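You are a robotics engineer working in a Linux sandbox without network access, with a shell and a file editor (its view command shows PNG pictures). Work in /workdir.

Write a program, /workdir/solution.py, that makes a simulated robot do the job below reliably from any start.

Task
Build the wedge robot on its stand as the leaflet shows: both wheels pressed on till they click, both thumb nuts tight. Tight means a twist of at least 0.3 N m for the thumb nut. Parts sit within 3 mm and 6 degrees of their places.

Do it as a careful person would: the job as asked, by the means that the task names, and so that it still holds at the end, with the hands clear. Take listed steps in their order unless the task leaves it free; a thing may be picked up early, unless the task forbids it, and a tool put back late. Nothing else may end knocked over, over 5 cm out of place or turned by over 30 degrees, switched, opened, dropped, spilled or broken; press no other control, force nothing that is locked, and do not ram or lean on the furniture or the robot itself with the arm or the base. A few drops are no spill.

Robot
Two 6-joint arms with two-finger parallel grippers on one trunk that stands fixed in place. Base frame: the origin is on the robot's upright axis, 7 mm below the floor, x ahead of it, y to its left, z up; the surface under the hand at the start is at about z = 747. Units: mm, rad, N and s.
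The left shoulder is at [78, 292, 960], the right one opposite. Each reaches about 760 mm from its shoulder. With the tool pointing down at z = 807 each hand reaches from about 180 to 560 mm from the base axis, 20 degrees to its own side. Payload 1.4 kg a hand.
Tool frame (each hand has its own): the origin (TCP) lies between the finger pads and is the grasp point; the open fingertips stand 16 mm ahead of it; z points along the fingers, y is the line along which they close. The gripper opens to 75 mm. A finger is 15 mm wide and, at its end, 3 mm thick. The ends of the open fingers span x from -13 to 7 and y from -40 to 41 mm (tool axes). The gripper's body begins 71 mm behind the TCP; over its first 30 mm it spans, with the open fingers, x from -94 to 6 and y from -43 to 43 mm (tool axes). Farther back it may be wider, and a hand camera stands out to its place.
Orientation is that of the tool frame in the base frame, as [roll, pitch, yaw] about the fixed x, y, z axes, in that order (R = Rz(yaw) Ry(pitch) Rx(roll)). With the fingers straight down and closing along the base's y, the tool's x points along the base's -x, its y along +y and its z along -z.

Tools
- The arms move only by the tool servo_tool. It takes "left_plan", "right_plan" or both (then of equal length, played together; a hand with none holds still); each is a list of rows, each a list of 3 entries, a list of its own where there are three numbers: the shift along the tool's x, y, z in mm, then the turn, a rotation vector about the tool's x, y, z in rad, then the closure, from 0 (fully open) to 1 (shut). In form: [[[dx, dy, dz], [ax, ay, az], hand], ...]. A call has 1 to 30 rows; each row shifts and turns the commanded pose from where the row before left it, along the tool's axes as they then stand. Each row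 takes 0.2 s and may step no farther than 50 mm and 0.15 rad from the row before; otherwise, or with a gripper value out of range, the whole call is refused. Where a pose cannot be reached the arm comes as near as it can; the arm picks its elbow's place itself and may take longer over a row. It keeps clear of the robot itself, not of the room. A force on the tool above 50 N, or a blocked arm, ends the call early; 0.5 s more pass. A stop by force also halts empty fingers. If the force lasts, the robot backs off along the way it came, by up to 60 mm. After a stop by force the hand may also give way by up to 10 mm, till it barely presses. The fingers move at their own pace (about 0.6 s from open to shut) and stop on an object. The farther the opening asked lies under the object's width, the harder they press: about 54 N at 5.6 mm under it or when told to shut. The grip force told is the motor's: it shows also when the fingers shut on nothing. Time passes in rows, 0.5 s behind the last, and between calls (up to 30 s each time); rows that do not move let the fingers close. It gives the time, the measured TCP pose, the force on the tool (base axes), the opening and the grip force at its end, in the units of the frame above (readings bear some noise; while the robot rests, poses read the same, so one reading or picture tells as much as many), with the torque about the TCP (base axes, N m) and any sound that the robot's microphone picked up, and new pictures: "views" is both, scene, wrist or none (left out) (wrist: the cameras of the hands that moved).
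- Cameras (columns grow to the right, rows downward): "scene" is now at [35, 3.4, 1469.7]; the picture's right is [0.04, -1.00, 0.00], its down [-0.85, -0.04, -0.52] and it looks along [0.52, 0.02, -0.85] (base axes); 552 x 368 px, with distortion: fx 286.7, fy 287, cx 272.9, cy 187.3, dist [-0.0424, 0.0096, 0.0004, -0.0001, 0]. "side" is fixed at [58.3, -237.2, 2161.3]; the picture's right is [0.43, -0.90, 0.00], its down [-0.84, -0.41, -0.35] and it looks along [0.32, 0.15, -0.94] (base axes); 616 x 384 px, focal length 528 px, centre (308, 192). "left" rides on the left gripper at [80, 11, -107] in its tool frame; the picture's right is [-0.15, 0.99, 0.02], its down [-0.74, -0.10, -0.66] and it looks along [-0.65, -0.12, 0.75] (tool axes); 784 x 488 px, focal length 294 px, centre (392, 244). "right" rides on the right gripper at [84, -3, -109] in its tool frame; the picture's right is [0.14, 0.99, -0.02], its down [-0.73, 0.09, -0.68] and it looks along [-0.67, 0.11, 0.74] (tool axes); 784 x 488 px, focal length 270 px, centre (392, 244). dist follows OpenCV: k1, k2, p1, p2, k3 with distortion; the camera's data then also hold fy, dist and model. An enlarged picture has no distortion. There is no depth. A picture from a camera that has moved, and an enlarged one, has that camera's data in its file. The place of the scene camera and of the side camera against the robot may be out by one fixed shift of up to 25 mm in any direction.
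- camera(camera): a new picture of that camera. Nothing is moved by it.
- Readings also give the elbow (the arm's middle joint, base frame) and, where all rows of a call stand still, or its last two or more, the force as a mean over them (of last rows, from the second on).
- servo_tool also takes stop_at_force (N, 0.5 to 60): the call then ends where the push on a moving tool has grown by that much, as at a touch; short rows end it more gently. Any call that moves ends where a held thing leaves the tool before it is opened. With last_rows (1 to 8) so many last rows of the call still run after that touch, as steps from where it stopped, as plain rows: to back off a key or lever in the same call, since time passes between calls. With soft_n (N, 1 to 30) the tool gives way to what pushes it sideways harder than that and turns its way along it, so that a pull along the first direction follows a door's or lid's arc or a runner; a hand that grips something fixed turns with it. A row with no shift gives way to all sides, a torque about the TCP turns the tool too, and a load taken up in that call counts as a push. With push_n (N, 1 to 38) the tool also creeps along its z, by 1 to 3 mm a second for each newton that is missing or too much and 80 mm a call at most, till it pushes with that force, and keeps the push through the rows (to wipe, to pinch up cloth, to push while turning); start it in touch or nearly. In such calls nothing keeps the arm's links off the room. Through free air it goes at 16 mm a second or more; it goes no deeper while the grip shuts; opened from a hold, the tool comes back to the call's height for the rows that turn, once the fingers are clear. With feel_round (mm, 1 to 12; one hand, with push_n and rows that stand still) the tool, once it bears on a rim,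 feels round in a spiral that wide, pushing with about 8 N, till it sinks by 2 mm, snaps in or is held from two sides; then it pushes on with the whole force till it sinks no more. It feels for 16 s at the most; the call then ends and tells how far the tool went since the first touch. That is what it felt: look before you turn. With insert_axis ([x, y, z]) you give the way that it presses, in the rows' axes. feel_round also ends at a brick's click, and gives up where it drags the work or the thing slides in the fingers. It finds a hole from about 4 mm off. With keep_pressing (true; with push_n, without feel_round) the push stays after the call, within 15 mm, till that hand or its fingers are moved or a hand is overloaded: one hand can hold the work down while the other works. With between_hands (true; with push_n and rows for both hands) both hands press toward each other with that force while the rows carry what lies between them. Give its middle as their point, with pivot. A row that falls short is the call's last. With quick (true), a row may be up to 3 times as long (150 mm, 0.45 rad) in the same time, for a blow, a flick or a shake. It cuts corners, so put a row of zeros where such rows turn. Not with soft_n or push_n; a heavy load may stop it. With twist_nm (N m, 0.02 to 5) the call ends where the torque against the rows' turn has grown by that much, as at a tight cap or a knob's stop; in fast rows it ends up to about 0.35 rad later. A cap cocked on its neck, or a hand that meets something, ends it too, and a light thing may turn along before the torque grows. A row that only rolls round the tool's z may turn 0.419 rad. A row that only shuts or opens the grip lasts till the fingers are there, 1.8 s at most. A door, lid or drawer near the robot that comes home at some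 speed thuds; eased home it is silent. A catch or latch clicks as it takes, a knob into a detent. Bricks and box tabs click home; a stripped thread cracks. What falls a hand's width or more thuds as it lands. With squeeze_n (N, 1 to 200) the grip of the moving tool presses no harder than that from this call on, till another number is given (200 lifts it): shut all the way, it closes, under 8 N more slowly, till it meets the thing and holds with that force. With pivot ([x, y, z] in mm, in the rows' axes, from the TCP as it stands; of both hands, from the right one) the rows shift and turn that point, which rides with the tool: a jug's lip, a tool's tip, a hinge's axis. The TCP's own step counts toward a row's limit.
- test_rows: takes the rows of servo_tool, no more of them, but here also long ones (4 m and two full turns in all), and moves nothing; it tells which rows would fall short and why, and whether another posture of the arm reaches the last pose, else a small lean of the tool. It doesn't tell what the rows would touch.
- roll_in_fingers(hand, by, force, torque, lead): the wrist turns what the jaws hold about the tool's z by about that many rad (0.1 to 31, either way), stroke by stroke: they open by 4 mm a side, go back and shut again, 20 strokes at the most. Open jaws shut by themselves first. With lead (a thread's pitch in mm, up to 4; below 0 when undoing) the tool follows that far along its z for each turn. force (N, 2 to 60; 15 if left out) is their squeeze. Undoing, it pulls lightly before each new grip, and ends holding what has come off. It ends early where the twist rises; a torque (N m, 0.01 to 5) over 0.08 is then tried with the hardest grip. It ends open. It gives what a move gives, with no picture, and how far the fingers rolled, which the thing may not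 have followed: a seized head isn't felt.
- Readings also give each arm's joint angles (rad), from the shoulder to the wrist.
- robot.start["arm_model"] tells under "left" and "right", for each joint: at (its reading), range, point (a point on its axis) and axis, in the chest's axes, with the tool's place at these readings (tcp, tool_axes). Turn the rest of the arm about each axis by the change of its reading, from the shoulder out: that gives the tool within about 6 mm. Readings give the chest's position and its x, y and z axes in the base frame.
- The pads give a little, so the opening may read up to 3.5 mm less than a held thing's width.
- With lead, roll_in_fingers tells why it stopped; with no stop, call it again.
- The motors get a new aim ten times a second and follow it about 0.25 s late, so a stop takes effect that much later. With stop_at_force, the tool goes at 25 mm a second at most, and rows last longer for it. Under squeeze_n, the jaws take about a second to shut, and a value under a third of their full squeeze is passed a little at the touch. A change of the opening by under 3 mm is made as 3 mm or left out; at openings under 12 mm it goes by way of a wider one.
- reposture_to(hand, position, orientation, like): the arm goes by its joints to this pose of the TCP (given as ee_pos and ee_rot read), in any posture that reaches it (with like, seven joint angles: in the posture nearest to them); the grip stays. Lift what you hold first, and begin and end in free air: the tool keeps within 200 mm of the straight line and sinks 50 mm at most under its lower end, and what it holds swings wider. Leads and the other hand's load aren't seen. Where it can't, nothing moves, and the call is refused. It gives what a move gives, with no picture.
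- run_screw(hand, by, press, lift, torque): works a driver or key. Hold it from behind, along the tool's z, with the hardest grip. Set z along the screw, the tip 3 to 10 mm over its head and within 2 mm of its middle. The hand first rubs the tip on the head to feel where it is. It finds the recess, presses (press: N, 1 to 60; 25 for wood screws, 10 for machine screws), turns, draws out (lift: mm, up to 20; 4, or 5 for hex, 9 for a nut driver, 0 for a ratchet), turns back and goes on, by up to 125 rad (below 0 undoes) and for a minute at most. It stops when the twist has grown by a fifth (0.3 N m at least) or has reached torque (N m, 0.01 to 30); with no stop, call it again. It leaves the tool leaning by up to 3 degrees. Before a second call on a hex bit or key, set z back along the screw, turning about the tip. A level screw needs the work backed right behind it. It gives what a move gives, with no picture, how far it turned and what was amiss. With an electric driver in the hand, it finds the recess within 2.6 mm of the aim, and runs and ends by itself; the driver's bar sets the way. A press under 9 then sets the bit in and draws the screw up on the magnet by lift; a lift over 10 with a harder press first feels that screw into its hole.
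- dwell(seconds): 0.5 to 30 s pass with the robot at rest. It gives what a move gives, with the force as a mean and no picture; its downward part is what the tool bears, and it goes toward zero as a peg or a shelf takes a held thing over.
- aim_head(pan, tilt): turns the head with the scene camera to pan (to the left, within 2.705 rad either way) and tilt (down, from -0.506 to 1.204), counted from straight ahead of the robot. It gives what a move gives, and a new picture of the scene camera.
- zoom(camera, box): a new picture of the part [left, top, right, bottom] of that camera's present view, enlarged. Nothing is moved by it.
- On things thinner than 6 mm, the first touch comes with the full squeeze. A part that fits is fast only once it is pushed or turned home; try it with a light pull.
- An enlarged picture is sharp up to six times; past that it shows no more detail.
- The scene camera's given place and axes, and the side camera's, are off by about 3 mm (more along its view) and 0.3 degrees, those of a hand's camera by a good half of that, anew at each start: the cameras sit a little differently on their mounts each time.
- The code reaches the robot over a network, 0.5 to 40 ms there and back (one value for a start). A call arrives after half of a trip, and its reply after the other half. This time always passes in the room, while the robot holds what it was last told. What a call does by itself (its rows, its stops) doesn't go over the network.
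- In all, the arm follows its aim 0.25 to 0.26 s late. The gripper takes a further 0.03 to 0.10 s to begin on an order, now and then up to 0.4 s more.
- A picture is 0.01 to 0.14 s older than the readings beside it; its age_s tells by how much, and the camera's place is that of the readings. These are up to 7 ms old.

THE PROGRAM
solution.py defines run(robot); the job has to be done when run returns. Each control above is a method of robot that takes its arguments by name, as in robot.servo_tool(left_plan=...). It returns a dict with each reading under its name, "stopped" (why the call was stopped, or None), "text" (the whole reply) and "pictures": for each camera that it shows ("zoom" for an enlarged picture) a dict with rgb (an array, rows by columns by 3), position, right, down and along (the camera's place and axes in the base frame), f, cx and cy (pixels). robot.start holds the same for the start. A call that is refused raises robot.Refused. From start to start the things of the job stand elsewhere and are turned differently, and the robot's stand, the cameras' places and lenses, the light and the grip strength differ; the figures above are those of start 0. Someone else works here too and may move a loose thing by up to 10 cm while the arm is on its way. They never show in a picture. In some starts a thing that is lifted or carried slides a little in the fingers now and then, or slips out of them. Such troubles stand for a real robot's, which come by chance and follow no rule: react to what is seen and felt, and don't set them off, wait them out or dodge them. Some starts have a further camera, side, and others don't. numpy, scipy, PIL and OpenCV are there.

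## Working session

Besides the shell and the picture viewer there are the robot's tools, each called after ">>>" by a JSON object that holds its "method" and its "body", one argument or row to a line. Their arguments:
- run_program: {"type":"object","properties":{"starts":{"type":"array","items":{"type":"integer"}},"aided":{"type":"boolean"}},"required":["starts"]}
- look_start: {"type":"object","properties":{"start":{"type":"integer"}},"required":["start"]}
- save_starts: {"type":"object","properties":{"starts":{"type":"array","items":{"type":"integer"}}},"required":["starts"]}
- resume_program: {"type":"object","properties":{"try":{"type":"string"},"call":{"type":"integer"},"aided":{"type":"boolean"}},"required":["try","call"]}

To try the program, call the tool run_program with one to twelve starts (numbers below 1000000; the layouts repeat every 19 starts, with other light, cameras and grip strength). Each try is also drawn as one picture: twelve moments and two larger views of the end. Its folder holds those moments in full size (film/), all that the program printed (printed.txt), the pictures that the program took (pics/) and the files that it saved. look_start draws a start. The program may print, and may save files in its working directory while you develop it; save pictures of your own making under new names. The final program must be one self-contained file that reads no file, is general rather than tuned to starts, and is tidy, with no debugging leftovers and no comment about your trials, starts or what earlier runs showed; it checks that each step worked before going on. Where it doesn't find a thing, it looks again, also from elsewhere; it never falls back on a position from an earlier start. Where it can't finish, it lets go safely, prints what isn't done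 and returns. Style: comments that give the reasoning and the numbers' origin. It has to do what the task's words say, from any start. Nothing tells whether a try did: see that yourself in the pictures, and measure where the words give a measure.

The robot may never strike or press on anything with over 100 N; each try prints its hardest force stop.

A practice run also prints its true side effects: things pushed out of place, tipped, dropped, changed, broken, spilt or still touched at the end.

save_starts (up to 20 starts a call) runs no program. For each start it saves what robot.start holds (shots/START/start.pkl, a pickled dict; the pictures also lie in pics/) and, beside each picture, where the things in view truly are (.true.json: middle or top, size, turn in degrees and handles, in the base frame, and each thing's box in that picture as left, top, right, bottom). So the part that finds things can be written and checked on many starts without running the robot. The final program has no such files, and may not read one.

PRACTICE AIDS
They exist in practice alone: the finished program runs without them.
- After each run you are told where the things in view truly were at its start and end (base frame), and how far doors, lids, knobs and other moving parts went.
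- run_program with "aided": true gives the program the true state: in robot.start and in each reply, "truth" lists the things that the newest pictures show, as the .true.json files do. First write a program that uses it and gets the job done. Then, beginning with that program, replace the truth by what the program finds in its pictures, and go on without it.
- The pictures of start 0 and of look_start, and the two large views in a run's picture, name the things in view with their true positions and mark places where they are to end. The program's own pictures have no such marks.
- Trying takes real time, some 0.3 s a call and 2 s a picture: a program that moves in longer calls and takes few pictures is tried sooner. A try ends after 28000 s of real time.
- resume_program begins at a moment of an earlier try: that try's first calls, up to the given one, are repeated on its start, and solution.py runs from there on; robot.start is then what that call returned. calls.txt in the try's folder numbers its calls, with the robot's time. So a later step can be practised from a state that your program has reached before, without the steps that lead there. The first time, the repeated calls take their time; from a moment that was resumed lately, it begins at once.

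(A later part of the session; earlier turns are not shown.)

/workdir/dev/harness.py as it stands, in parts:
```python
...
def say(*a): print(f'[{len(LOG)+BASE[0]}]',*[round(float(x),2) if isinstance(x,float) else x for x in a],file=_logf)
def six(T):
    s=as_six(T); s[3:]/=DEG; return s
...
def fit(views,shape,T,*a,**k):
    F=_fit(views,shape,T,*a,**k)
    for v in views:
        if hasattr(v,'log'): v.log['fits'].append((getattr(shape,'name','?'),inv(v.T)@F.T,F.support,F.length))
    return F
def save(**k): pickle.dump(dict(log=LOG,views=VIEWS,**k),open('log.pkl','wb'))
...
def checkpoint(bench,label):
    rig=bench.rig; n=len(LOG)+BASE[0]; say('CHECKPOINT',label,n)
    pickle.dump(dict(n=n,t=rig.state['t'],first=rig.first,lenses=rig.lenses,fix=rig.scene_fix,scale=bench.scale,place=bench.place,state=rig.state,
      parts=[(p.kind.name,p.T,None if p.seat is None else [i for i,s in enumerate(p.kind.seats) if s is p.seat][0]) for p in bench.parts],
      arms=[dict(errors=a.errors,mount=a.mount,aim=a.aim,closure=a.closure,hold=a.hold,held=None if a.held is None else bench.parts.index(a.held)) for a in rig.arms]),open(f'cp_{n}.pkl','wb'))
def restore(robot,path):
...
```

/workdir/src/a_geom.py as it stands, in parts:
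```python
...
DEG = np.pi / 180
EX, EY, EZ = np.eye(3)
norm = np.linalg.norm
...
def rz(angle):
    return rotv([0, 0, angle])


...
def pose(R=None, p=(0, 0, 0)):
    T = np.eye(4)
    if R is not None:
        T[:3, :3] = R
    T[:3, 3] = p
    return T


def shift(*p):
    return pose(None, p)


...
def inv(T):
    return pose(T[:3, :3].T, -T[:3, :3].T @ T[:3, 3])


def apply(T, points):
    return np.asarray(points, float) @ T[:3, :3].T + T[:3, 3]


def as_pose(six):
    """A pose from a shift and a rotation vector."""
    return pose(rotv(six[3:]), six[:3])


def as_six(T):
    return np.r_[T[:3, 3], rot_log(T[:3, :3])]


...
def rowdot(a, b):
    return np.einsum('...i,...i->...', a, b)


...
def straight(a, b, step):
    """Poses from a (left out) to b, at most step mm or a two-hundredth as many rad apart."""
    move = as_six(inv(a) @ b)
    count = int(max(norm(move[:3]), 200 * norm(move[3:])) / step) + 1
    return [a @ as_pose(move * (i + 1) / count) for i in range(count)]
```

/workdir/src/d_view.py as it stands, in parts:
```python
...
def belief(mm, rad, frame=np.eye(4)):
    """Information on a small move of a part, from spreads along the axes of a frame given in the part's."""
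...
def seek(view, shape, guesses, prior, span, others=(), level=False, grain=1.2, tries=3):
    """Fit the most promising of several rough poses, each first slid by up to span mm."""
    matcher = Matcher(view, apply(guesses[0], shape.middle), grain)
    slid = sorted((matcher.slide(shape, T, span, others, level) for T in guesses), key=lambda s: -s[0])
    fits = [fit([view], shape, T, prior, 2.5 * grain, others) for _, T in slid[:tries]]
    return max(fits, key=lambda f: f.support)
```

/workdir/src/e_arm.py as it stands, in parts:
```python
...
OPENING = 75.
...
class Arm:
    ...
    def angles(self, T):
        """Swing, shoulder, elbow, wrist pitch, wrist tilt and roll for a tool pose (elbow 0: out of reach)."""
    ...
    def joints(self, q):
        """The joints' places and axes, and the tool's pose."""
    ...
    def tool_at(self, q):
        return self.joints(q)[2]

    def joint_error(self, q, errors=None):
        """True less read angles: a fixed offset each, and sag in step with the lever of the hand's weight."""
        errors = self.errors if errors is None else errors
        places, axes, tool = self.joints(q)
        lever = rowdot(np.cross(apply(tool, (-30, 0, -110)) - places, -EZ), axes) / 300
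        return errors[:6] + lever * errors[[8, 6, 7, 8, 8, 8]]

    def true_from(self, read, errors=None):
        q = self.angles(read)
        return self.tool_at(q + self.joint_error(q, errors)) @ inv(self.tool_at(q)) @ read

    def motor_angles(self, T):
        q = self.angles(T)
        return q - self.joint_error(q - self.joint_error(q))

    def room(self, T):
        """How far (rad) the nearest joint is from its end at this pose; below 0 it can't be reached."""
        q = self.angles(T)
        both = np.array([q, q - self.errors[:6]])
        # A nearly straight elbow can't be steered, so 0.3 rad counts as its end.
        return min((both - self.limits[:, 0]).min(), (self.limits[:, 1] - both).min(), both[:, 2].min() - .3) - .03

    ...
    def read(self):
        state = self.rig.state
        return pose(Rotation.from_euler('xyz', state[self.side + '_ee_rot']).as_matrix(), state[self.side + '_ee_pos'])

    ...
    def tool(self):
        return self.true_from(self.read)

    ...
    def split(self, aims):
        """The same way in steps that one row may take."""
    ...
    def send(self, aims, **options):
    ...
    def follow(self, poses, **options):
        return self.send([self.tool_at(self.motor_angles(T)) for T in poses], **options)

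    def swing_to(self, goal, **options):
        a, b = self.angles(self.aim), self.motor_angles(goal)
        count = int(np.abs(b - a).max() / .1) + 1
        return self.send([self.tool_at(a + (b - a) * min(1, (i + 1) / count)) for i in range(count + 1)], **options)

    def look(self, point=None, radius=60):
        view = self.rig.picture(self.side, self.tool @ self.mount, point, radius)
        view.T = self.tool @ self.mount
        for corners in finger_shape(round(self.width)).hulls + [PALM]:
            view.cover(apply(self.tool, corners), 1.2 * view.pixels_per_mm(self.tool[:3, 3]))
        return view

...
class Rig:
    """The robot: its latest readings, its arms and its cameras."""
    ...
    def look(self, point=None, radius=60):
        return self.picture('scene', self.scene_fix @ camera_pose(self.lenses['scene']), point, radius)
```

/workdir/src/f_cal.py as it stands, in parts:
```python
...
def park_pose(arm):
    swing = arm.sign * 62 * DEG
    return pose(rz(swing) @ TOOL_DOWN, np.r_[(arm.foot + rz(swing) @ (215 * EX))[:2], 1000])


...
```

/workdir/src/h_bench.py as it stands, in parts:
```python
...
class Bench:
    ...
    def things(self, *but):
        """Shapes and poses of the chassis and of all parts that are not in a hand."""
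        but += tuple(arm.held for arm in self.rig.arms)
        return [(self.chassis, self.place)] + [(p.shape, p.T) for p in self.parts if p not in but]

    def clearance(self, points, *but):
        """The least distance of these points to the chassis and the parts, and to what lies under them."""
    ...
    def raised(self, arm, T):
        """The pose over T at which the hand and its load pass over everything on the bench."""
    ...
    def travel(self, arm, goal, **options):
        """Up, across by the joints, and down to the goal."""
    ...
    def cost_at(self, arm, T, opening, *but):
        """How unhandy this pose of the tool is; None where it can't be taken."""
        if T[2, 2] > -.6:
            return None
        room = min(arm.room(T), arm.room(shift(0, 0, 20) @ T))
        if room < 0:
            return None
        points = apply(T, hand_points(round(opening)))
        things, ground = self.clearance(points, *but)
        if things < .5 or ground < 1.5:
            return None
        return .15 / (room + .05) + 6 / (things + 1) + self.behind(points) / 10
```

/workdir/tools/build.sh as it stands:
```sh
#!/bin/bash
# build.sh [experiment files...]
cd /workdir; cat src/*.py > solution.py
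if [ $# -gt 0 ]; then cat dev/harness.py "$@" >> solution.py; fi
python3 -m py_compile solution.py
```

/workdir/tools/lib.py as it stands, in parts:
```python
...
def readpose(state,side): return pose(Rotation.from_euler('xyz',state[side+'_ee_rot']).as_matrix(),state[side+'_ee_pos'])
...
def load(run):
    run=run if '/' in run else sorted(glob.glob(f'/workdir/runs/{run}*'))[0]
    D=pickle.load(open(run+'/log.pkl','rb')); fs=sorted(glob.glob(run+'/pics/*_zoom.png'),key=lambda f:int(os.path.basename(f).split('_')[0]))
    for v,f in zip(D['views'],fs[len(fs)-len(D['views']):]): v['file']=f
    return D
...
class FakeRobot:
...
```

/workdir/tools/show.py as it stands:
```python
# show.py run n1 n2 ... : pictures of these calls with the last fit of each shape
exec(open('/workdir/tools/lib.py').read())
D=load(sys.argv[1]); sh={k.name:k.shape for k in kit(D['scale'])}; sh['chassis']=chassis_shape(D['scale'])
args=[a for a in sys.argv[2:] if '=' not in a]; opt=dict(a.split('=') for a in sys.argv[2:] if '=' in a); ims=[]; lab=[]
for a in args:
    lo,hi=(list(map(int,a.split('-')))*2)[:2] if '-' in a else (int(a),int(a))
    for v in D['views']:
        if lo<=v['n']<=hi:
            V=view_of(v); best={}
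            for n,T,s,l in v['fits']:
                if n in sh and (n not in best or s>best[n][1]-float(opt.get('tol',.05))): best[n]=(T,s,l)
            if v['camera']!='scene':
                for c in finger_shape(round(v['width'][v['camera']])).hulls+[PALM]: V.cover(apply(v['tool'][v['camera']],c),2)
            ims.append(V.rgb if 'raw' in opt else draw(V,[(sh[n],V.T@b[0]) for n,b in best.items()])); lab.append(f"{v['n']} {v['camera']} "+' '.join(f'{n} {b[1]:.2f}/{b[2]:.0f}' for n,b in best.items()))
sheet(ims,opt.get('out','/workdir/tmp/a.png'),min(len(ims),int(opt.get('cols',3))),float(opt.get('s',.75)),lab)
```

View /workdir/tmp/a.png

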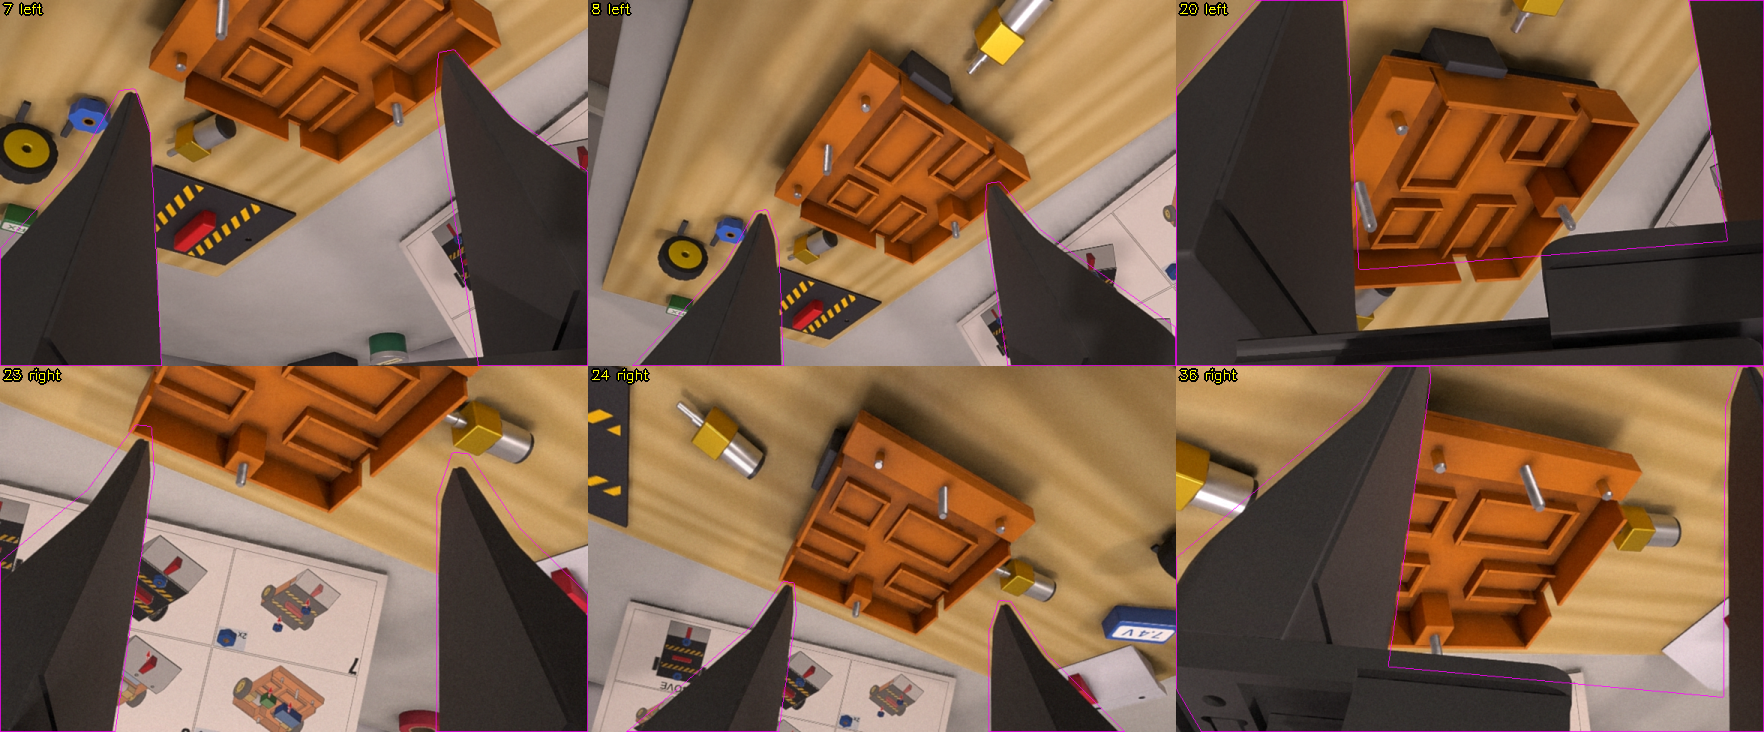

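```bash
cd /workdir && cat > dev/hands0.py <<'E'
def open_for(grip,spare=22): return min(OPENING,grip.width+spare)
def choices(bench,part,seat,arms=None):
    out=[]
    for arm in arms or bench.rig.arms:
        for grip in part.kind.grips:
            ups=[t for t in part.kind.turns if (part.T@t)[2,2]>.99*max((part.T@u)[2,2] for u in part.kind.turns)]
            takes=[(c+(22-sp)/8,i,sp) for i,t in enumerate(ups) for sp in (22,10) if (c:=bench.cost_at(arm,part.T@t@grip.T,open_for(grip,sp),part)) is not None]
            if not takes: continue
            goals=[bench.place@seat@t for t in part.kind.turns if t[2,2]>.999]
            puts=[(c,i) for i,g in enumerate(goals) if (c:=bench.cost_at(arm,g@grip.T,grip.width+5,part)) is not None]
            if not puts: continue
            a,b=min(takes),min(puts)
            out.append((a[0]+b[0]+grip.cost,arm,grip,ups[a[1]],open_for(grip,a[2]),inv(bench.place)@goals[b[1]]))
    return sorted(out,key=lambda x:x[0])
def settle(arm,goal,tol=1.2,n=3):
    for i in range(n):
        e=as_six(inv(arm.tool)@goal)
        if norm(e[:3])<tol: break
        say('   settle',six(inv(arm.tool)@goal))
        arm.send([arm.aim@as_pose(e*.8)]*2)
    say('   settled',six(inv(arm.tool)@goal))
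def fingers(arm,opening,**k):
    arm.closure=1-opening/OPENING; return arm.send([arm.aim]*2,**k)
def pick(bench,part,arm,grip,t,opening,squeeze=200):
    part.T=part.T@t
    T=part.T@grip.T; arm.closure=1-opening/OPENING
    hov=bench.raised(arm,T); low=shift(0,0,40)@T
    bench.travel(arm,low if arm.room(low)>0 else hov); say('aim-read',six(inv(arm.read)@arm.aim))
    V=arm.look(part.middle,part.shape.reach+20)
    F=seek(V,part.shape,[part.T],belief(6,.03),14,bench.things(part),grain=.9); say('seen',part.kind.name,F.support,six(inv(part.T)@F.T)); part.T=F.T
    T=part.T@grip.T
    arm.follow(straight(arm.tool,shift(0,0,25)@T,10)+straight(shift(0,0,25)@T,shift(0,0,1)@T,8)); settle(arm,T)
    arm.hold=inv(arm.tool)@part.T
    fingers(arm,0,squeeze_n=squeeze); say('width',arm.width,grip.width,bench.rig.state[arm.side+'_gripper_force']); arm.held=part
def measure(bench,arm,seat,span=6,held=True):
    part=arm.held; V=arm.look((apply(arm.tool@arm.hold,part.shape.middle)*2+bench.place[:3,3])/3,max(65,part.shape.reach*.8))
    P=seek(V,part.shape,[arm.tool@arm.hold],belief(2,.04),span,grain=.8) if span>3 else fit([V],part.shape,arm.tool@arm.hold,belief(1,.02),span,bench.things())
    arm.hold=inv(arm.tool)@P.T; others=bench.things()[1:]+[(part.shape,P.T)]
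    C=seek(V,bench.chassis,[bench.place],belief(3,.008),span,others) if span>3 else fit([V],bench.chassis,bench.place,belief(2,.005),span,others)
    say('  part',P.support,P.length,'chassis',C.support,C.length,six(inv(bench.place)@C.T),'REL',six(inv(C.T@seat)@P.T),'F',arm.force); bench.place=C.T
    return inv(C.T@seat)@P.T
def nudge(arm,goal,gain=1.,rows=2,**k):
    return arm.send([arm.aim@as_pose(gain*as_six(inv(arm.tool)@goal))]*rows,**k)
def start_no(): return os.getcwd().split('start')[-1]
E
cat > dev/x4.py <<'E'
def run(robot):
    try:
        bench=restore(robot,f'/workdir/runs/009_start{start_no()}/cp_44.pkl'); K=bench.kinds[0]
        for seat in K.seats:
            part=min((p for p in bench.parts if p.kind is K and p.seat is None),key=lambda p:norm(p.middle-(bench.place@seat)[:3,3]))
            t0=time.time(); ch=choices(bench,part,seat); say('choices',len(ch),time.time()-t0,[(round(c[0],1),c[1].side,round(c[2].cost,1)) for c in ch[:4]])
            if not ch: continue
            _,arm,grip,t,opening,goal=ch[0]
            pick(bench,part,arm,grip,t,opening)
            bench.travel(arm,bench.place@shift(0,0,28)@goal@inv(arm.hold)); measure(bench,arm,goal); say('hold',six(grip.T@arm.hold))
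            for h in (27,27,27,27):
                nudge(arm,bench.place@shift(0,0,h)@goal@inv(arm.hold)); measure(bench,arm,goal,2.5)
            for h in (11,11,11):
                nudge(arm,bench.place@goal@shift(-1,0,h)@inv(arm.hold)); measure(bench,arm,goal,2.5)
            checkpoint(bench,'over')
            down=arm.tool[:3,:3].T@-EZ
            arm.send([arm.aim]*3,push_n=8,feel_round=3,insert_axis=down.tolist()); say('aim-read',six(inv(arm.read)@arm.aim)); rel=measure(bench,arm,goal,2.5)
            arm.aim=arm.read
            fingers(arm,grip.width+8); part.T=bench.place@goal; part.seat=seat; arm.held=None
            arm.follow(straight(arm.tool,shift(0,0,40)@arm.tool,10)); say('aim-read',six(inv(arm.read)@arm.aim))
            arm.look(part.middle,60)
            bench.travel(arm,park_pose(arm))
        checkpoint(bench,'motors')
    except Exception: say(traceback.format_exc())
    finally: save(place=bench.place,scale=bench.scale)
E
tools/build.sh dev/hands0.py dev/x4.py
```

```text
(no output)
```

>>> {"method": "resume_program", "body": {
  "try": "009_start2",
  "call": 44,
  "aided": true
}}

```text
start 2: the program ran to its end; ended at 211 s after 62 calls; force stops 0; side effects: none; picture: runs/010_start2/film.png
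truly, at the start (base frame, mm): gear motor middle [392.0, 50.0, 757.0], turned 102.0 degrees; gear motor middle [437.0, -214.0, 757.0], turned -100.0 degrees; battery pack middle [358.0, 183.0, 757.0], turned -55.0 degrees; radio receiver middle [388.0, -435.0, 756.0], turned -170.0 degrees; front ramp middle [458.0, 253.0, 762.0], turned -5.0 degrees; top plate middle [524.0, -336.0, 757.0], turned 99.0 degrees; robot wheel middle [287.0, 112.0, 770.0], turned 121.0 degrees; robot wheel middle [341.0, -304.0, 770.0], turned 8.0 degrees; thumb nut middle [363.0, -246.0, 754.0], turned 140.0 degrees; thumb nut middle [244.0, 101.0, 754.0], turned 126.0 degrees; robot chassis middle [419.0, -70.0, 788.0], turned -82.0 degrees; wedge work board middle [409.0, -71.0, 755.0], turned -82.0 degrees
truly, at the end (base frame, mm): gear motor middle [440.0, -17.0, 790.0], turned -115.0 degrees; gear motor middle [455.0, -118.0, 782.0], turned -24.0 degrees; battery pack middle [358.0, 183.0, 757.0], turned -55.0 degrees; radio receiver middle [389.0, -435.0, 756.0], turned -170.0 degrees; front ramp middle [458.0, 253.0, 762.0], turned -5.0 degrees; top plate middle [524.0, -336.0, 757.0], turned 99.0 degrees; robot wheel middle [287.0, 112.0, 770.0], turned 121.0 degrees; robot wheel middle [341.0, -304.0, 770.0], turned 8.0 degrees; thumb nut middle [363.0, -246.0, 754.0], turned 140.0 degrees; thumb nut middle [244.0, 101.0, 754.0], turned 126.0 degrees
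```

```bash
cd /workdir && ls runs; cat $(ls -d runs/* | tail -1)/dev.txt
```

```text
002_start0
003_start0
004_start0
005_start15
005_start2
006_start15
006_start2
007_start2
008_start18
008_start4
009_start18
009_start2
010_start2
[44] choices 3 0.05 [(np.float64(4.4), 'right', 0.0), (np.float64(4.9), 'right', 0.1), (np.float64(5.1), 'right', 0.1)]
[46] aim-read [ 0.1   0.53  1.88 -0.09  0.12 -0.31]
[47] seen motor 0.84 [ 0.89  1.95  0.73 -1.2   0.06 -0.15]
[48]    settle [ 1.61  0.13  4.53 -0.43  0.17 -0.2 ]
[49]    settle [-1.88 -0.83 -0.52  0.27 -0.11 -0.18]
[50]    settle [-0.17 -0.1  -1.3   0.1  -0.12 -0.02]
[51]    settled [ 0.55  0.33 -0.51  0.1  -0.12 -0.02]
[52] width 21.1 22.01 50.3
[55]   part 0.86 130.73 chassis 0.81 1483.47 [ 1.32 -0.05 -0.88 -0.16 -0.11 -0.12] REL [-0.22  1.64 32.3  -0.75 -0.07  0.46] F [-3.5 -1.3 -0.7]
[55] hold [-0.09 -0.22  2.82 -0.43 -0.02  0.25]
[57]   part 0.91 132.7 chassis 0.83 1456.89 [-0.36 -0.01  0.91 -0.01  0.13  0.03] REL [-0.27  0.05 24.29  0.46  0.29  0.14] F [-0.9 -0.7 -0.6]
[59]   part 0.87 131.6 chassis 0.82 1466.45 [-0.42  0.14  0.47  0.14  0.03  0.06] REL [-0.98  0.21 22.61  0.62  0.21 -0.13] F [ 2.5  0.9 -0.9]
[61]   part 0.89 131.66 chassis 0.82 1454.65 [ 1.01  0.4  -0.3  -0.04 -0.13 -0.01] REL [-0.57 -0.09 25.57  0.13 -0.2  -0.38] F [-2.2 -1.5 -0.7]
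[63]   part 0.89 132.75 chassis 0.83 1460.94 [-1.25 -0.49 -0.1   0.09  0.06  0.17] REL [-0.41 -0.45 27.17  0.15 -0.26 -0.28] F [-0.9  0.1 -0.6]
[65]   part 0.86 131.67 chassis 0.83 1458.98 [-0.71 -0.4  -0.2  -0.09 -0.03  0.13] REL [ 0.09 -3.03 23.46 -0.48 -0.42 -0.1 ] F [ 1.2 -0.8  4.6]
[67]   part 0.9 134.95 chassis 0.82 1469.82 [-0.14 -0.06 -0.25  0.1  -0.11 -0.02] REL [ 0.04 -2.99 23.54 -0.81 -1.03 -0.01] F [ 1.8 -0.7  7.3]
[69]   part 0.86 137.82 chassis 0.81 1469.55 [ 0.21 -0.16 -0.87 -0.07 -0.1   0.05] REL [ 0.18 -3.02 23.59 -0.43 -1.01  0.02] F [-0.7 -2.6  9.3]
[69] CHECKPOINT over 69
[70]    TEXT the right tool went since the first touch: [0.2, -0.1, -0.4]
[70] aim-read [ 0.2  -9.24 28.03  2.74 -4.52 -0.43]
[71]   part 0.88 137.62 chassis 0.5 1472.47 [ 0.09  1.01 -0.11  0.13 -0.13 -0.26] REL [-2.52 -3.36 23.66 -1.45 -3.8   0.04] F [-0.61 -1.08  8.84]
[73] aim-read [ 10.56   5.6  -33.28  -2.18   3.8    0.3 ]
[75] choices 12 0.05 [(np.float64(2.9), 'right', 0.1), (np.float64(3.0), 'right', 0.0), (np.float64(3.0), 'right', 0.2), (np.float64(3.2), 'right', 0.6)]
[77] aim-read [-17.7   -2.02 -10.84   1.05  -5.37  -0.13]
[78] seen motor 0.8 [ 0.65  4.14  0.03 -0.28 -0.5   0.53]
[79]    settle [-20.78  -3.62  -8.05   1.06  -5.24   0.29]
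[80]    settle [-12.4   -4.14  -7.19   1.14  -2.8   -0.38]
[81]    settle [-0.59  0.24 -1.71  0.14  0.77 -0.19]
[82]    settled [ 0.88  1.1   0.09 -0.08  0.6  -0.09]
[83] width 21.0 22.01 49.9
[85]   part 0.82 139.11 chassis 0.75 1094.64 [ 1.84 -5.32  0.73 -0.1   0.32  0.21] REL [10.23 -2.41 23.84 -1.74 -4.48 -0.22] F [1.9 2.2 9.6]
[85] hold [-0.95 -0.3   0.82  0.57 -0.31 -0.15]
[87]   part 0.73 139.1 chassis 0.71 1117.74 [-1.39 -0.92  0.48 -0.06  0.24  0.07] REL [ 9.79 -2.21 23.06  0.2  -2.36 -0.41] F [-0.5  0.4  4.5]
[89]   part 0.71 129.08 chassis 0.75 1202.96 [-0.76  0.1   0.07  0.08 -0.02  0.09] REL [ 1.98 -1.9  22.68 -0.06  0.27 -0.21] F [-1.5 -1.1  1.7]
[91]   part 0.71 139.09 chassis 0.75 1294.52 [-0.38 -0.15 -0.06 -0.02  0.01  0.06] REL [-0.39  1.8  22.5   0.21  0.75 -0.17] F [-1.4 -1.2  0.4]
[93]   part 0.7 138.06 chassis 0.74 1327.02 [ 0.12 -0.23  0.21 -0.11 -0.05  0.01] REL [-3.03  2.77 24.66  0.08  0.83  0.25] F [-1.4 -1.   0. ]
[95]   part 0.66 122.31 chassis 0.74 1223.02 [ 0.49  0.17  0.14  0.1  -0.13  0.06] REL [-4.03  0.12 10.59 -0.56  0.42  0.21] F [0.6 0.3 0.8]
[97]   part 0.68 115.86 chassis 0.75 1134.93 [-0.05 -0.01 -0.07  0.16 -0.04 -0.38] REL [-2.25 -1.03  6.89 -0.75  0.02  0.52] F [2.8 1.7 0.4]
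[99]   part 0.67 118.65 chassis 0.76 1151.6 [ 0.58  0.11  0.46 -0.09  0.01 -0.13] REL [-1.7  -0.67  9.37 -0.41  0.03  0.34] F [ 3.3  1.  -0.1]
[99] CHECKPOINT over 99
[100]    TEXT the right tool went since the first touch: [0.1, -0.1, 0.1]
[100] aim-read [-19.05  -8.45 -37.87   2.12  -4.81  -0.17]
[101]   part 0.82 112.66 chassis 0.76 1022.0 [-0.16  0.05 -1.66 -0.17  0.08  0.07] REL [-1.13 -0.05 -0.64  0.89 -0.49 -0.09] F [-1.27  0.19  7.96]
[103] aim-read [ -3.78  -2.07 -25.68   1.2   -0.52  -0.01]
[106] CHECKPOINT motors 106
```

```bash
cd /workdir && cat > tmp/t9.py <<'E'
exec(open('tools/lib.py').read())
D=load('010_start2'); rig=Rig(FakeRobot(2)); A=rig.arms[1]
for i,e in enumerate(D['log'][:27]):
    if e['name']!='servo_tool': continue
    st=e['state']; R=readpose(st,'right'); q=A.angles(R); dq=A.angles(e['aim']['right'])-q
    pl,ax,T=A.joints(q); F=np.array(st['right_force']); M=np.array(st['right_torque'])
    tau=-(rowdot(np.cross(ax,(T[:3,3]-pl)/1000),F)+ax@M)
    print(i+45,'dq mrad',(dq*1000).round(0),'tau',tau,'F',F)
print(D['log'][25]['text'])
E
python3 tmp/t9.py; sed -n 20,30p runs/010_start2/calls.txt; sed -n 54,60p runs/010_start2/calls.txt; cat runs/010_start2/printed.txt
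```

```text
45 dq mrad [  2.  14. -16.   8.   3.  -6.] tau [ 0.07  0.05 -0.02 -0.07 -0.02 -0.05] F [-0.1 -0.1  0.2]
46 dq mrad [ 1.  1.  6. -4.  1. -4.] tau [-0.11 -0.38 -0.46 -0.35  0.06 -0.06] F [-1.1 -0.8 -0.3]
48 dq mrad [-3.  9. -2.  1. -2. -6.] tau [-0.34  0.6   1.32  1.29  0.08  0.18] F [ 3.1  4.2 -0.8]
49 dq mrad [  1.   9. -10.   2.  -0.  -6.] tau [-0.05 -0.5  -0.67 -0.51  0.04 -0.08] F [-1.6 -1.5 -0.2]
50 dq mrad [ 0.  4. -4.  0. -1. -6.] tau [ 0.1  -0.45 -0.55 -0.39  0.01 -0.07] F [-1.1 -1.4 -0.3]
51 dq mrad [-1. -4. 11. -9. -2. -7.] tau [ 0.03 -0.44 -1.38 -1.49 -0.02 -0.23] F [-4.1 -4.3  1.5]
52 dq mrad [ 0.  4. -9.  7. -2. -2.] tau [-0.07  1.78  1.51  0.73 -0.1   0.07] F [2.2 2.6 2.5]
53 dq mrad [  1. -14.   1.  -2.  -2.  -1.] tau [-0.06 -0.95 -1.06 -0.56 -0.07  0.15] F [-2.  -1.5 -1.6]
54 dq mrad [-0.  7. -9.  1. -3.  1.] tau [-0.49 -0.83 -1.33 -0.91  0.08  0.15] F [-3.5 -1.3 -0.7]
56 dq mrad [-0. -1.  1. -5. -5.  3.] tau [ 0.01 -0.42 -0.49 -0.26 -0.05  0.04] F [-0.9 -0.7 -0.6]
58 dq mrad [  0. -11.   4.  -5.  -5.   3.] tau [ 0.35 -0.01  0.61  0.64 -0.13 -0.09] F [ 2.5  0.9 -0.9]
60 dq mrad [  3. -15.   1.  -2.  -4.   0.] tau [-0.04 -0.66 -0.97 -0.61 -0.03  0.09] F [-2.2 -1.5 -0.7]
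62 dq mrad [  3. -12.  -5.   4.   0.  -3.] tau [-0.28 -0.37 -0.37 -0.18  0.05  0.02] F [-0.9  0.1 -0.6]
64 dq mrad [  3.   1.  20. -25.   3.  -3.] tau [ 0.64  2.13  1.31  0.15  0.04 -0.04] F [ 1.2 -0.8  4.6]
66 dq mrad [  8.  27.  19. -28.  12.   2.] tau [ 0.74  3.43  2.18  0.33  0.18 -0.03] F [ 1.8 -0.7  7.3]
68 dq mrad [ 13.  47.  26. -38.  21.   7.] tau [ 0.82  3.87  1.67 -0.42  0.24  0.03] F [-0.7 -2.6  9.3]
70 dq mrad [ 32.  82. -50.  42.  54.  21.] tau [-0.57  3.22  0.79 -0.81  0.65  0.19] F [-4.2 -1.6  8.4]
t: 150.0
left_ee_pos: [156.2, 496.9, 998.6]
left_ee_rot: [3.128, 0.005, -2.192]
left_force: [0.7, 0.4, -1.2]
left_mean force: [0.27, 0.09, -0.28]
left_torque: [0.06, 0.04, -0.03]
left_gripper_width: 75.0
left_gripper_force: 0.0
left_joint angles: [-1.08, -0.042, 0.0, 1.792, 1.384, 1.585, -0.131]
left_elbow: [64.1, 308.0, 1223.9]
right_ee_pos: [449.0, -15.8, 815.3]
right_ee_rot: [3.134, -0.089, 1.693]
right_force: [-4.2, -1.6, 8.4]
right_mean force: [-0.61, -1.08, 8.84]
right_torque: [0.07, 0.03, 0.0]
right_gripper_width: 21.1
right_gripper_force: 50.3
right_joint angles: [0.52, 0.833, 0.0, 1.33, 0.939, 1.492, 1.97]
right_elbow: [246.9, -193.1, 1137.9]
right joints allow a turn about the tool's z of: [0.0, -4.189]
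the right tool went since the first touch: [0.2, -0.1, -0.4]
chest position: [-0.1, 0.0, 959.8]
chest axes: [[1.0, 0.0, 0.0001], [0.0, 1.0, 0.0], [-0.0001, 0.0, 1.0]]
head pan, tilt: [-0.002, 1.051]
20 44.1 s zoom
21 50.5 s servo_tool
22 54.7 s servo_tool
23 54.7 s zoom
24 54.8 s zoom
25 60.4 s servo_tool
26 60.4 s zoom
27 65.5 s servo_tool
28 65.5 s zoom
29 70.8 s servo_tool
30 70.8 s zoom
54 125.5 s servo_tool
55 125.5 s zoom
56 126.6 s servo_tool
57 126.6 s zoom
58 127.7 s servo_tool
59 127.7 s zoom
60 128.8 s servo_tool
```

```bash
cd /workdir && python3 tools/show.py 010_start2 47 55 67 99 101 104
```

```text
(no output)
```

View /workdir/tmp/a.png

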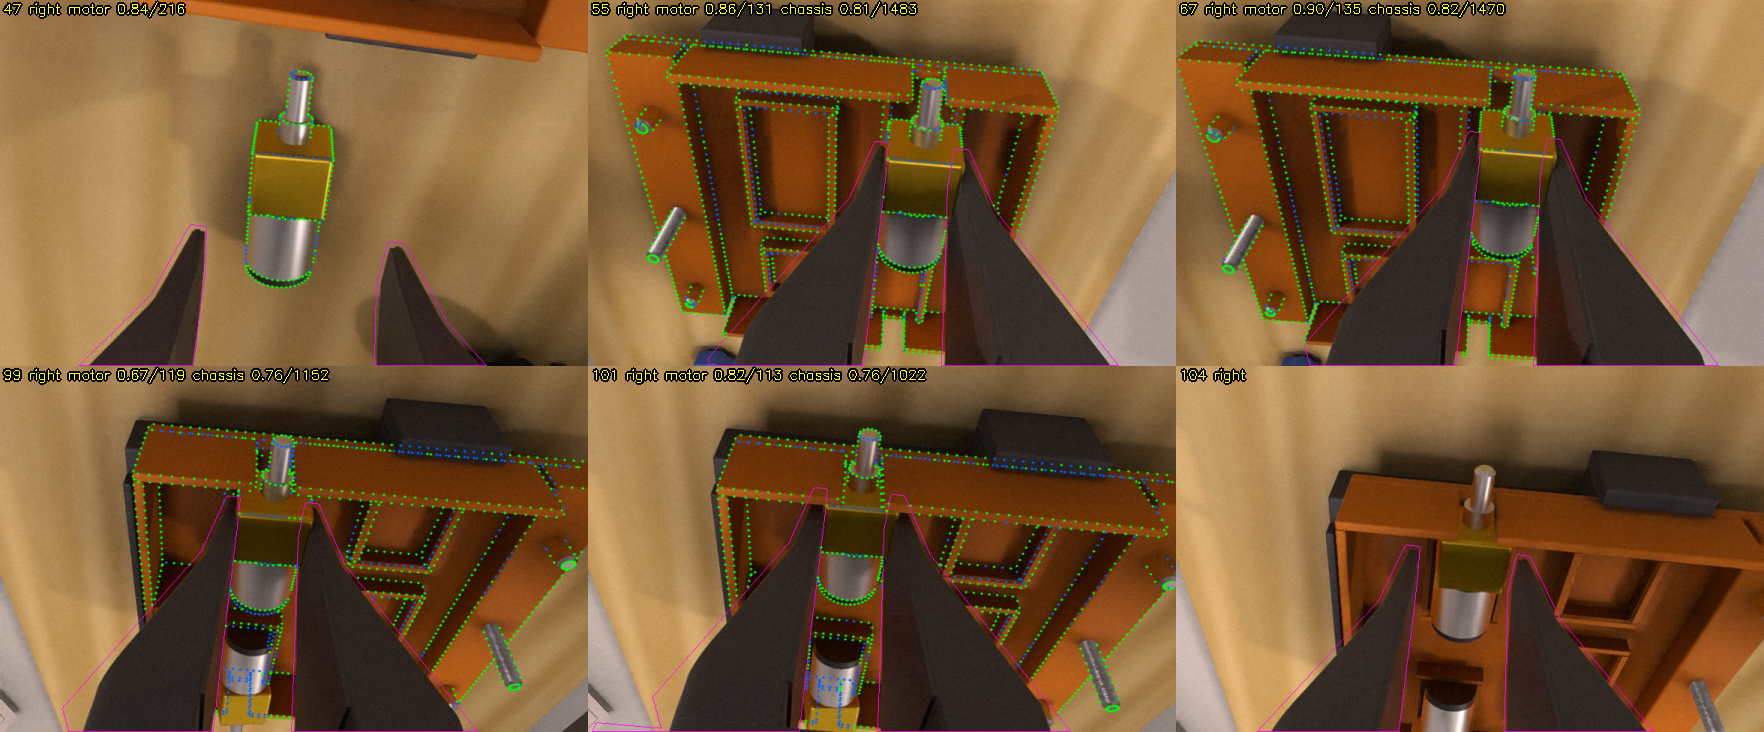

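```bash
cd /workdir && python3 - <<'E'
s=open('src/e_arm.py').read()
s=s.replace("""PALM =""","""# N mm per rad, from the force that is read against the joints' lag when the tool leans on something.
STIFFNESS = np.array([80, 80, 80, 10, 10, 10]) * 1e3
PALM =""")
s=s.replace("""    def swing_to(self""","""    def pressing(self, aim, force, point, torque=(0, 0, 0)):
        \"\"\"The aim that winds the soft joints up to this force (through a point in the tool's frame) and torque.\"\"\"
        q = self.angles(aim)
        places, axes, tool = self.joints(q + self.joint_error(q))
        load = rowdot(np.cross(apply(tool, point) - places, force) + torque, axes)
        return self.tool_at(q + load / STIFFNESS)

    def aim_for(self, T):
        return self.tool_at(self.motor_angles(T))

    def swing_to(self""")
s=s.replace("[self.tool_at(self.motor_angles(T)) for T in poses]","[self.aim_for(T) for T in poses]")
open('src/e_arm.py','w').write(s)
s=open('src/h_bench.py').read()
s=s.replace("""        if room < 0:
            return None""","""        if room < .03:
            return None""").replace(".15 / (room + .05)",".3 / room")
open('src/h_bench.py','w').write(s)
E
cat >> dev/hands0.py <<'E'
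def release(bench,arm,spare=9):
    part=arm.held; part.T=arm.tool@arm.hold; w=arm.width
    arm.send([arm.read]*3); fingers(arm,min(75,w+spare)); arm.held=None
def relay(bench,part,seat):
    best=None; T0=part.T; side=np.sign(seat[0,3]) or -1
    spots=[apply(bench.board,(side*x,y,0)) for x in range(130,300,15) for y in range(-20,100,15)]
    ring=np.array([(r*np.cos(a),r*np.sin(a),8) for r in np.linspace(0,part.shape.reach+10,3) for a in np.arange(12)*np.pi/6])
    spot=max(spots,key=lambda s:min(20,bench.clearance(s+ring,part)[0])-s[0]/50)
    for yaw in range(0,360,30):
        part.T=pose(rz(yaw*DEG),spot+EZ*(1-part.shape.corners[:,2].min()))@shift(*-part.shape.middle*(1,1,0)); mid=part.T
        ch=choices(bench,part,seat); part.T=T0
        if not ch: continue
        c1=choices(bench,part,inv(bench.place)@mid)
        if c1 and (best is None or c1[0][0]+ch[0][0]<best[0]): best=(c1[0][0]+ch[0][0],c1[0])
    say('relay',best[0]); _,arm,grip,t,opening,goal=best[1]
    pick(bench,part,arm,grip,t,opening); T=bench.place@goal@inv(arm.hold)
    bench.travel(arm,shift(0,0,10)@T); arm.follow(straight(shift(0,0,10)@T,shift(0,0,-8)@T,3)); say('down',six(inv(bench.place@goal)@arm.tool@arm.hold))
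    release(bench,arm,20)
def fetch(bench,K,seat):
    part=min((p for p in bench.parts if p.kind is K and p.seat is None),key=lambda p:norm(p.middle-(bench.place@seat)[:3,3]))
    ch=choices(bench,part,seat); say(K.name,'choices',len(ch),[(round(float(c[0]),1),c[1].side,round(c[2].cost,1)) for c in ch[:4]])
    if not ch or ch[0][0]>8: relay(bench,part,seat); ch=choices(bench,part,seat)
    _,arm,grip,t,opening,goal=ch[0]
    for o in bench.rig.arms:
        if o is not arm and norm(o.tool[:3,3]-park_pose(o)[:3,3])>30: bench.travel(o,park_pose(o))
    pick(bench,part,arm,grip,t,opening); arm.grip=grip
    return arm,goal
def align(bench,arm,goal,off,tol=.6,n=4):
    for i in range(n):
        T=bench.place@goal@off@inv(arm.hold)
        arm.follow(straight(arm.true_from(arm.aim),T,3)+[T]*3)
        rel=measure(bench,arm,goal,2.5); e=as_six(inv(off)@rel)
        if norm(e[:2])<tol: break
    return rel
def wiggle_in(bench,arm,goal,force=4,radius=4):
    T=bench.place@goal@inv(arm.hold); h=(arm.tool@arm.hold)[2,3]-(bench.place@goal)[2,3]; aims=[]; pt=apply(arm.hold,arm.held.shape.middle if arm.held.kind.name!='ramp' else (0,0,0))
    for i in range(30):
        r=radius*min(i/22,(28-i)/4 if i<28 else 0); a=i*np.pi/3
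        aims.append(arm.pressing(arm.aim_for(shift(r*np.cos(a),r*np.sin(a),h*max(0,1-(i+1)/10))@T),-EZ*force*np.clip((i-9)/16,0,1),pt))
    arm.send(aims)
    return measure(bench,arm,goal,2.5)
def put(bench,arm,goal,seat,stages):
    part=arm.held
    bench.travel(arm,bench.place@goal@shift(0,0,4)@stages[0]@inv(arm.hold)); measure(bench,arm,goal); say('hold',six(arm.grip.T@arm.hold))
    for off in stages[:-1]: align(bench,arm,goal,off,n=1)
    for k in range(5):
        align(bench,arm,goal,stages[-1],1.2,2); say('wiggle'); rel=wiggle_in(bench,arm,goal)
        if rel[2,3]<2: break
    release(bench,arm); part.seat=seat
    arm.follow(straight(arm.tool,shift(0,0,30)@arm.tool,6)); V=arm.look(part.middle,70)
    P=fit([V],part.shape,part.T,belief(2,.03),3,bench.things(part)); C=fit([V],bench.chassis,bench.place,belief(2,.005),3,bench.things()[1:])
    say('RESULT',part.kind.name,P.support,C.support,six(inv(C.T@goal)@P.T)); part.T=bench.place@goal
E
cat > dev/x4.py <<'E'
def run(robot):
    try:
        bench=restore(robot,f'/workdir/runs/009_start{start_no()}/cp_44.pkl')
        for K,st in ((bench.kinds[0],[shift(-4,0,22),shift(-2,0,11)]),(bench.kinds[2],[shift(0,0,11)]),(bench.kinds[3],[shift(0,0,11)])):
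          for seat in K.seats:
            arm,goal=fetch(bench,K,seat); put(bench,arm,goal,seat,st)
        for a in bench.rig.arms: bench.travel(a,park_pose(a))
        checkpoint(bench,'motors')
    except Exception: say(traceback.format_exc())
    finally: save(place=bench.place,scale=bench.scale)
E
tools/build.sh dev/hands0.py dev/x4.py
```

```text
(no output)
```

>>> {"method": "resume_program", "body": {
  "try": "009_start2",
  "call": 44,
  "aided": true
}}

```text
start 2: the program ran to its end; ended at 295 s after 98 calls; force stops 0; side effects: none; picture: runs/011_start2/film.png
truly, at the start (base frame, mm): gear motor middle [392.0, 50.0, 757.0], turned 102.0 degrees; gear motor middle [437.0, -214.0, 757.0], turned -100.0 degrees; battery pack middle [358.0, 183.0, 757.0], turned -55.0 degrees; radio receiver middle [388.0, -435.0, 756.0], turned -170.0 degrees; front ramp middle [458.0, 253.0, 762.0], turned -5.0 degrees; top plate middle [524.0, -336.0, 757.0], turned 99.0 degrees; robot wheel middle [287.0, 112.0, 770.0], turned 121.0 degrees; robot wheel middle [341.0, -304.0, 770.0], turned 8.0 degrees; thumb nut middle [363.0, -246.0, 754.0], turned 140.0 degrees; thumb nut middle [244.0, 101.0, 754.0], turned 126.0 degrees; robot chassis middle [419.0, -70.0, 788.0], turned -82.0 degrees; wedge work board middle [409.0, -71.0, 755.0], turned -82.0 degrees
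truly, at the end (base frame, mm): gear motor middle [444.0, -14.0, 782.0], turned -55.0 degrees; gear motor middle [527.0, -182.0, 757.0], turned -106.0 degrees; battery pack middle [398.0, -51.0, 782.0], turned -82.0 degrees; radio receiver middle [407.0, -111.0, 780.0], turned -82.0 degrees; front ramp middle [458.0, 253.0, 762.0], turned -5.0 degrees; top plate middle [524.0, -336.0, 757.0], turned 99.0 degrees; robot wheel middle [287.0, 112.0, 770.0], turned 121.0 degrees; robot wheel middle [341.0, -304.0, 770.0], turned 8.0 degrees; thumb nut middle [363.0, -246.0, 754.0], turned 140.0 degrees; thumb nut middle [244.0, 101.0, 754.0], turned 126.0 degrees
```

```bash
cd /workdir && grep -v 'settle ' $(ls -d runs/* | tail -1)/dev.txt
```

```text
[44] motor choices 2 [(10.1, 'right', 0.0), (10.7, 'right', 0.1)]
[44] relay 5.53
[46] aim-read [ 0.58  0.68  1.96 -0.16  0.03 -0.24]
[47] seen motor 0.86 [-0.58  1.59  0.71 -0.81  0.25  0.15]
[49]    settled [-0.54 -0.68 -0.32 -0.04 -0.11 -0.11]
[50] width 21.0 22.01 49.8
[52] down [ 0.51  0.25 -2.2  -0.21 -0.08  0.32]
[57] aim-read [ 0.6   0.95  2.25 -0.18  0.03  0.19]
[58] seen motor 0.85 [ 2.05  0.31 -1.42 -0.25 -0.33 -0.29]
[60]    settled [ 0.44  0.32  0.68 -0.2   0.19  0.03]
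[61] width 20.9 22.01 50.4
[63]   part 0.87 142.59 chassis 0.56 1538.52 [-0.25 -2.45  0.47  0.03 -0.6  -0.21] REL [-3.14 -1.64 29.93 -0.46 -0.43  0.87] F [-0.6  0.6  0.5]
[63] hold [ 0.06  0.18  0.81 -0.59  0.17  0.13]
[65]   part 0.88 142.6 chassis 0.6 1415.84 [-0.31  0.67  0.04  0.14 -0.01  0.12] REL [-3.47 -0.42 22.83 -0.27 -0.25  0.09] F [-0.92  1.15  0.38]
[67]   part 0.86 142.6 chassis 0.82 1391.01 [ 1.62  0.72 -0.89 -0.26  0.64  0.06] REL [-0.64 -0.3  22.71 -0.56  0.49  0.16] F [ 1.26 -0.92  6.14]
[69]   part 0.9 142.59 chassis 0.82 1395.47 [ 1.13 -1.35  0.29  0.04 -0.   -0.14] REL [-0.75 -0.41 22.64 -0.42  0.24  0.24] F [-3.25  2.43  3.46]
[69] wiggle
[71]   part 0.89 131.93 chassis 0.82 1401.89 [-0.69 -0.23 -1.32 -0.16  0.12 -0.06] REL [-0.72 -0.5  22.72 -0.94  0.51  0.65] F [-1.4  2.2 10.8]
[73]   part 0.86 142.61 chassis 0.82 1414.18 [ 0.28  0.71  0.9   0.1  -0.03  0.04] REL [-0.91 -0.64 22.63 -0.24  0.14  0.45] F [-1.79  1.08  3.6 ]
[75]   part 0.86 142.6 chassis 0.82 1414.14 [ 0.27 -0.48  0.11  0.    0.01 -0.12] REL [-0.94 -0.64 22.6  -0.18  0.18  0.46] F [-1.57  1.17  2.98]
[75] wiggle
[77]   part 0.83 110.12 chassis 0.81 1094.3 [-1.13  0.48  0.06 -0.06 -0.06  0.66] REL [-1.03  0.32 -0.65 -0.13  0.08 -0.3 ] F [-1.   1.2  2.9]
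[81] RESULT motor 0.82 0.79 [-0.05  0.21  0.53  0.58 -0.97  1.36]
[81] motor choices 11 [(3.5, 'right', 0.1), (3.5, 'right', 0.2), (3.6, 'right', 0.0), (3.7, 'right', 0.6)]
[84] aim-read [ 0.94  1.43  1.53 -0.23 -0.15 -0.17]
[85] seen motor 0.0 [-11.22  12.82   6.2    3.34   3.95  -2.38]
[87]    settled [-0.58  0.06 -0.88  0.11 -0.37  0.16]
[88] width 0.0 22.01 38.7
[90]   part 0.57 132.06 chassis 0.84 1533.26 [-1.78  1.52  0.31  0.17 -0.19  0.2 ] REL [ 0.93  3.14 23.72  1.08 -2.15  0.23] F [ 1.  -0.4  0.3]
[90] hold [ 1.86  1.99 -2.84  1.21 -2.07  0.67]
[92]   part 0.28 139.24 chassis 0.84 1593.89 [ 0.88  0.25  0.1  -0.03  0.1  -0.12] REL [-2.96  0.65 21.67 -0.1  -0.53  0.41] F [-1.57 -0.7  -0.62]
[94]   part 0.57 117.66 chassis 0.84 1441.8 [ 0.38  0.48 -0.09 -0.08  0.01 -0.13] REL [-1.73  3.35 12.88  0.52 -0.59 -0.1 ] F [-0.15  0.22  0.46]
[96]   part 0.42 120.31 chassis 0.83 1440.92 [ 0.08 -0.13  0.04 -0.    0.01  0.07] REL [-1.33  0.7  10.56  0.06 -0.1   0.62] F [ 0.64  0.54 -0.26]
[96] wiggle
[98]   part 0.4 85.65 chassis 0.58 1073.79 [ 0.22 -1.19  0.55  0.11  0.09  0.14] REL [ -0.56  -5.99 -12.82  -1.69  -0.15   0.46] F [2.5 0.4 0.2]
[102] RESULT motor 0.27 0.81 [ -1.4   -3.52 -12.66  -1.84  -0.18   1.18]
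[102] receiver choices 56 [(3.6, 'right', 0.1), (3.6, 'right', 0.1), (3.6, 'right', 0.1), (3.6, 'right', 0.1)]
[104] aim-read [-0.04 -1.98  2.31  0.13  0.04  0.22]
[105] seen receiver 0.99 [-3.2   6.15 -1.45  0.74 -0.12  0.8 ]
[107]    settled [ 0.49  0.68 -0.56 -0.11  0.26 -0.13]
[108] width 26.9 28.01 49.8
[111]   part 0.99 100.32 chassis 0.76 1214.25 [-0.43 -1.09 -0.37 -0.18 -0.2  -1.12] REL [ 1.85  3.75 17.41  0.21  0.22  0.94] F [ 0.3  0.2 -0.2]
[111] hold [-0.44 -0.57  1.65 -0.25  0.1   0.28]
[113]   part 0.98 100.48 chassis 0.77 1178.03 [-1.34 -0.34  0.03  0.07 -0.04  0.15] REL [ 1.46  3.34 13.02  0.01  0.28 -0.02] F [ 0.05 -0.01  0.57]
[115]   part 0.99 98.31 chassis 0.75 1217.15 [ 0.03 -0.11 -0.05 -0.04 -0.01  0.07] REL [ 0.36  2.82 12.77  0.01  0.23  0.08] F [-0.55 -0.43  0.22]
[115] wiggle
[117]   part 0.93 76.46 chassis 0.76 1175.65 [ 0.18  0.14 -0.29 -0.01 -0.05 -0.08] REL [-0.61  2.17  0.89  1.    0.03  0.04] F [ 1.1 -0.4  4.7]
[121] RESULT receiver 0.96 0.74 [-0.38  1.03 -0.59  0.81 -0.06 -0.12]
[121] battery choices 54 [(3.6, 'left', 0.2), (3.6, 'left', 0.2), (3.8, 'left', 0.6), (3.8, 'left', 0.6)]
[124] aim-read [0.74 0.9  0.59 0.02 0.23 0.24]
[125] seen battery 0.98 [-0.25  3.2  -0.81 -0.44 -0.78  0.71]
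[128]    settled [-0.23 -0.08 -0.86  0.01  0.01 -0.03]
[129] width 29.0 30.01 50.1
[131]   part 0.98 185.53 chassis 0.78 1234.39 [ 2.86 -0.84  1.32 -0.01  0.18 -0.27] REL [ 1.07  0.79 16.24  0.35  0.34  0.6 ] F [-0.1  0.3 -0.4]
[131] hold [-1.04  0.32  1.65  0.35  0.21  0.05]
[133]   part 0.97 185.53 chassis 0.77 1194.75 [ 0.81 -0.55  0.38  0.06 -0.08 -0.07] REL [ 0.9   0.59 10.44  0.26  0.22  0.42] F [ 0.77 -0.39 -0.43]
[133] wiggle
[135]   part 0.94 154.18 chassis 0.77 1133.62 [-0.27 -0.61 -0.92 -0.1   0.07  0.05] REL [-1.29  0.22  1.31  0.3   0.67  0.2 ] F [-0.9  1.9  3.9]
[139] RESULT battery 0.99 0.53 [-0.14 -0.25  2.57 -0.56  0.05  0.46]
[142] CHECKPOINT motors 142
```

```bash
cd /workdir && python3 tools/show.py 011_start2 63 81 117 121 135 139
```

```text
(no output)
```

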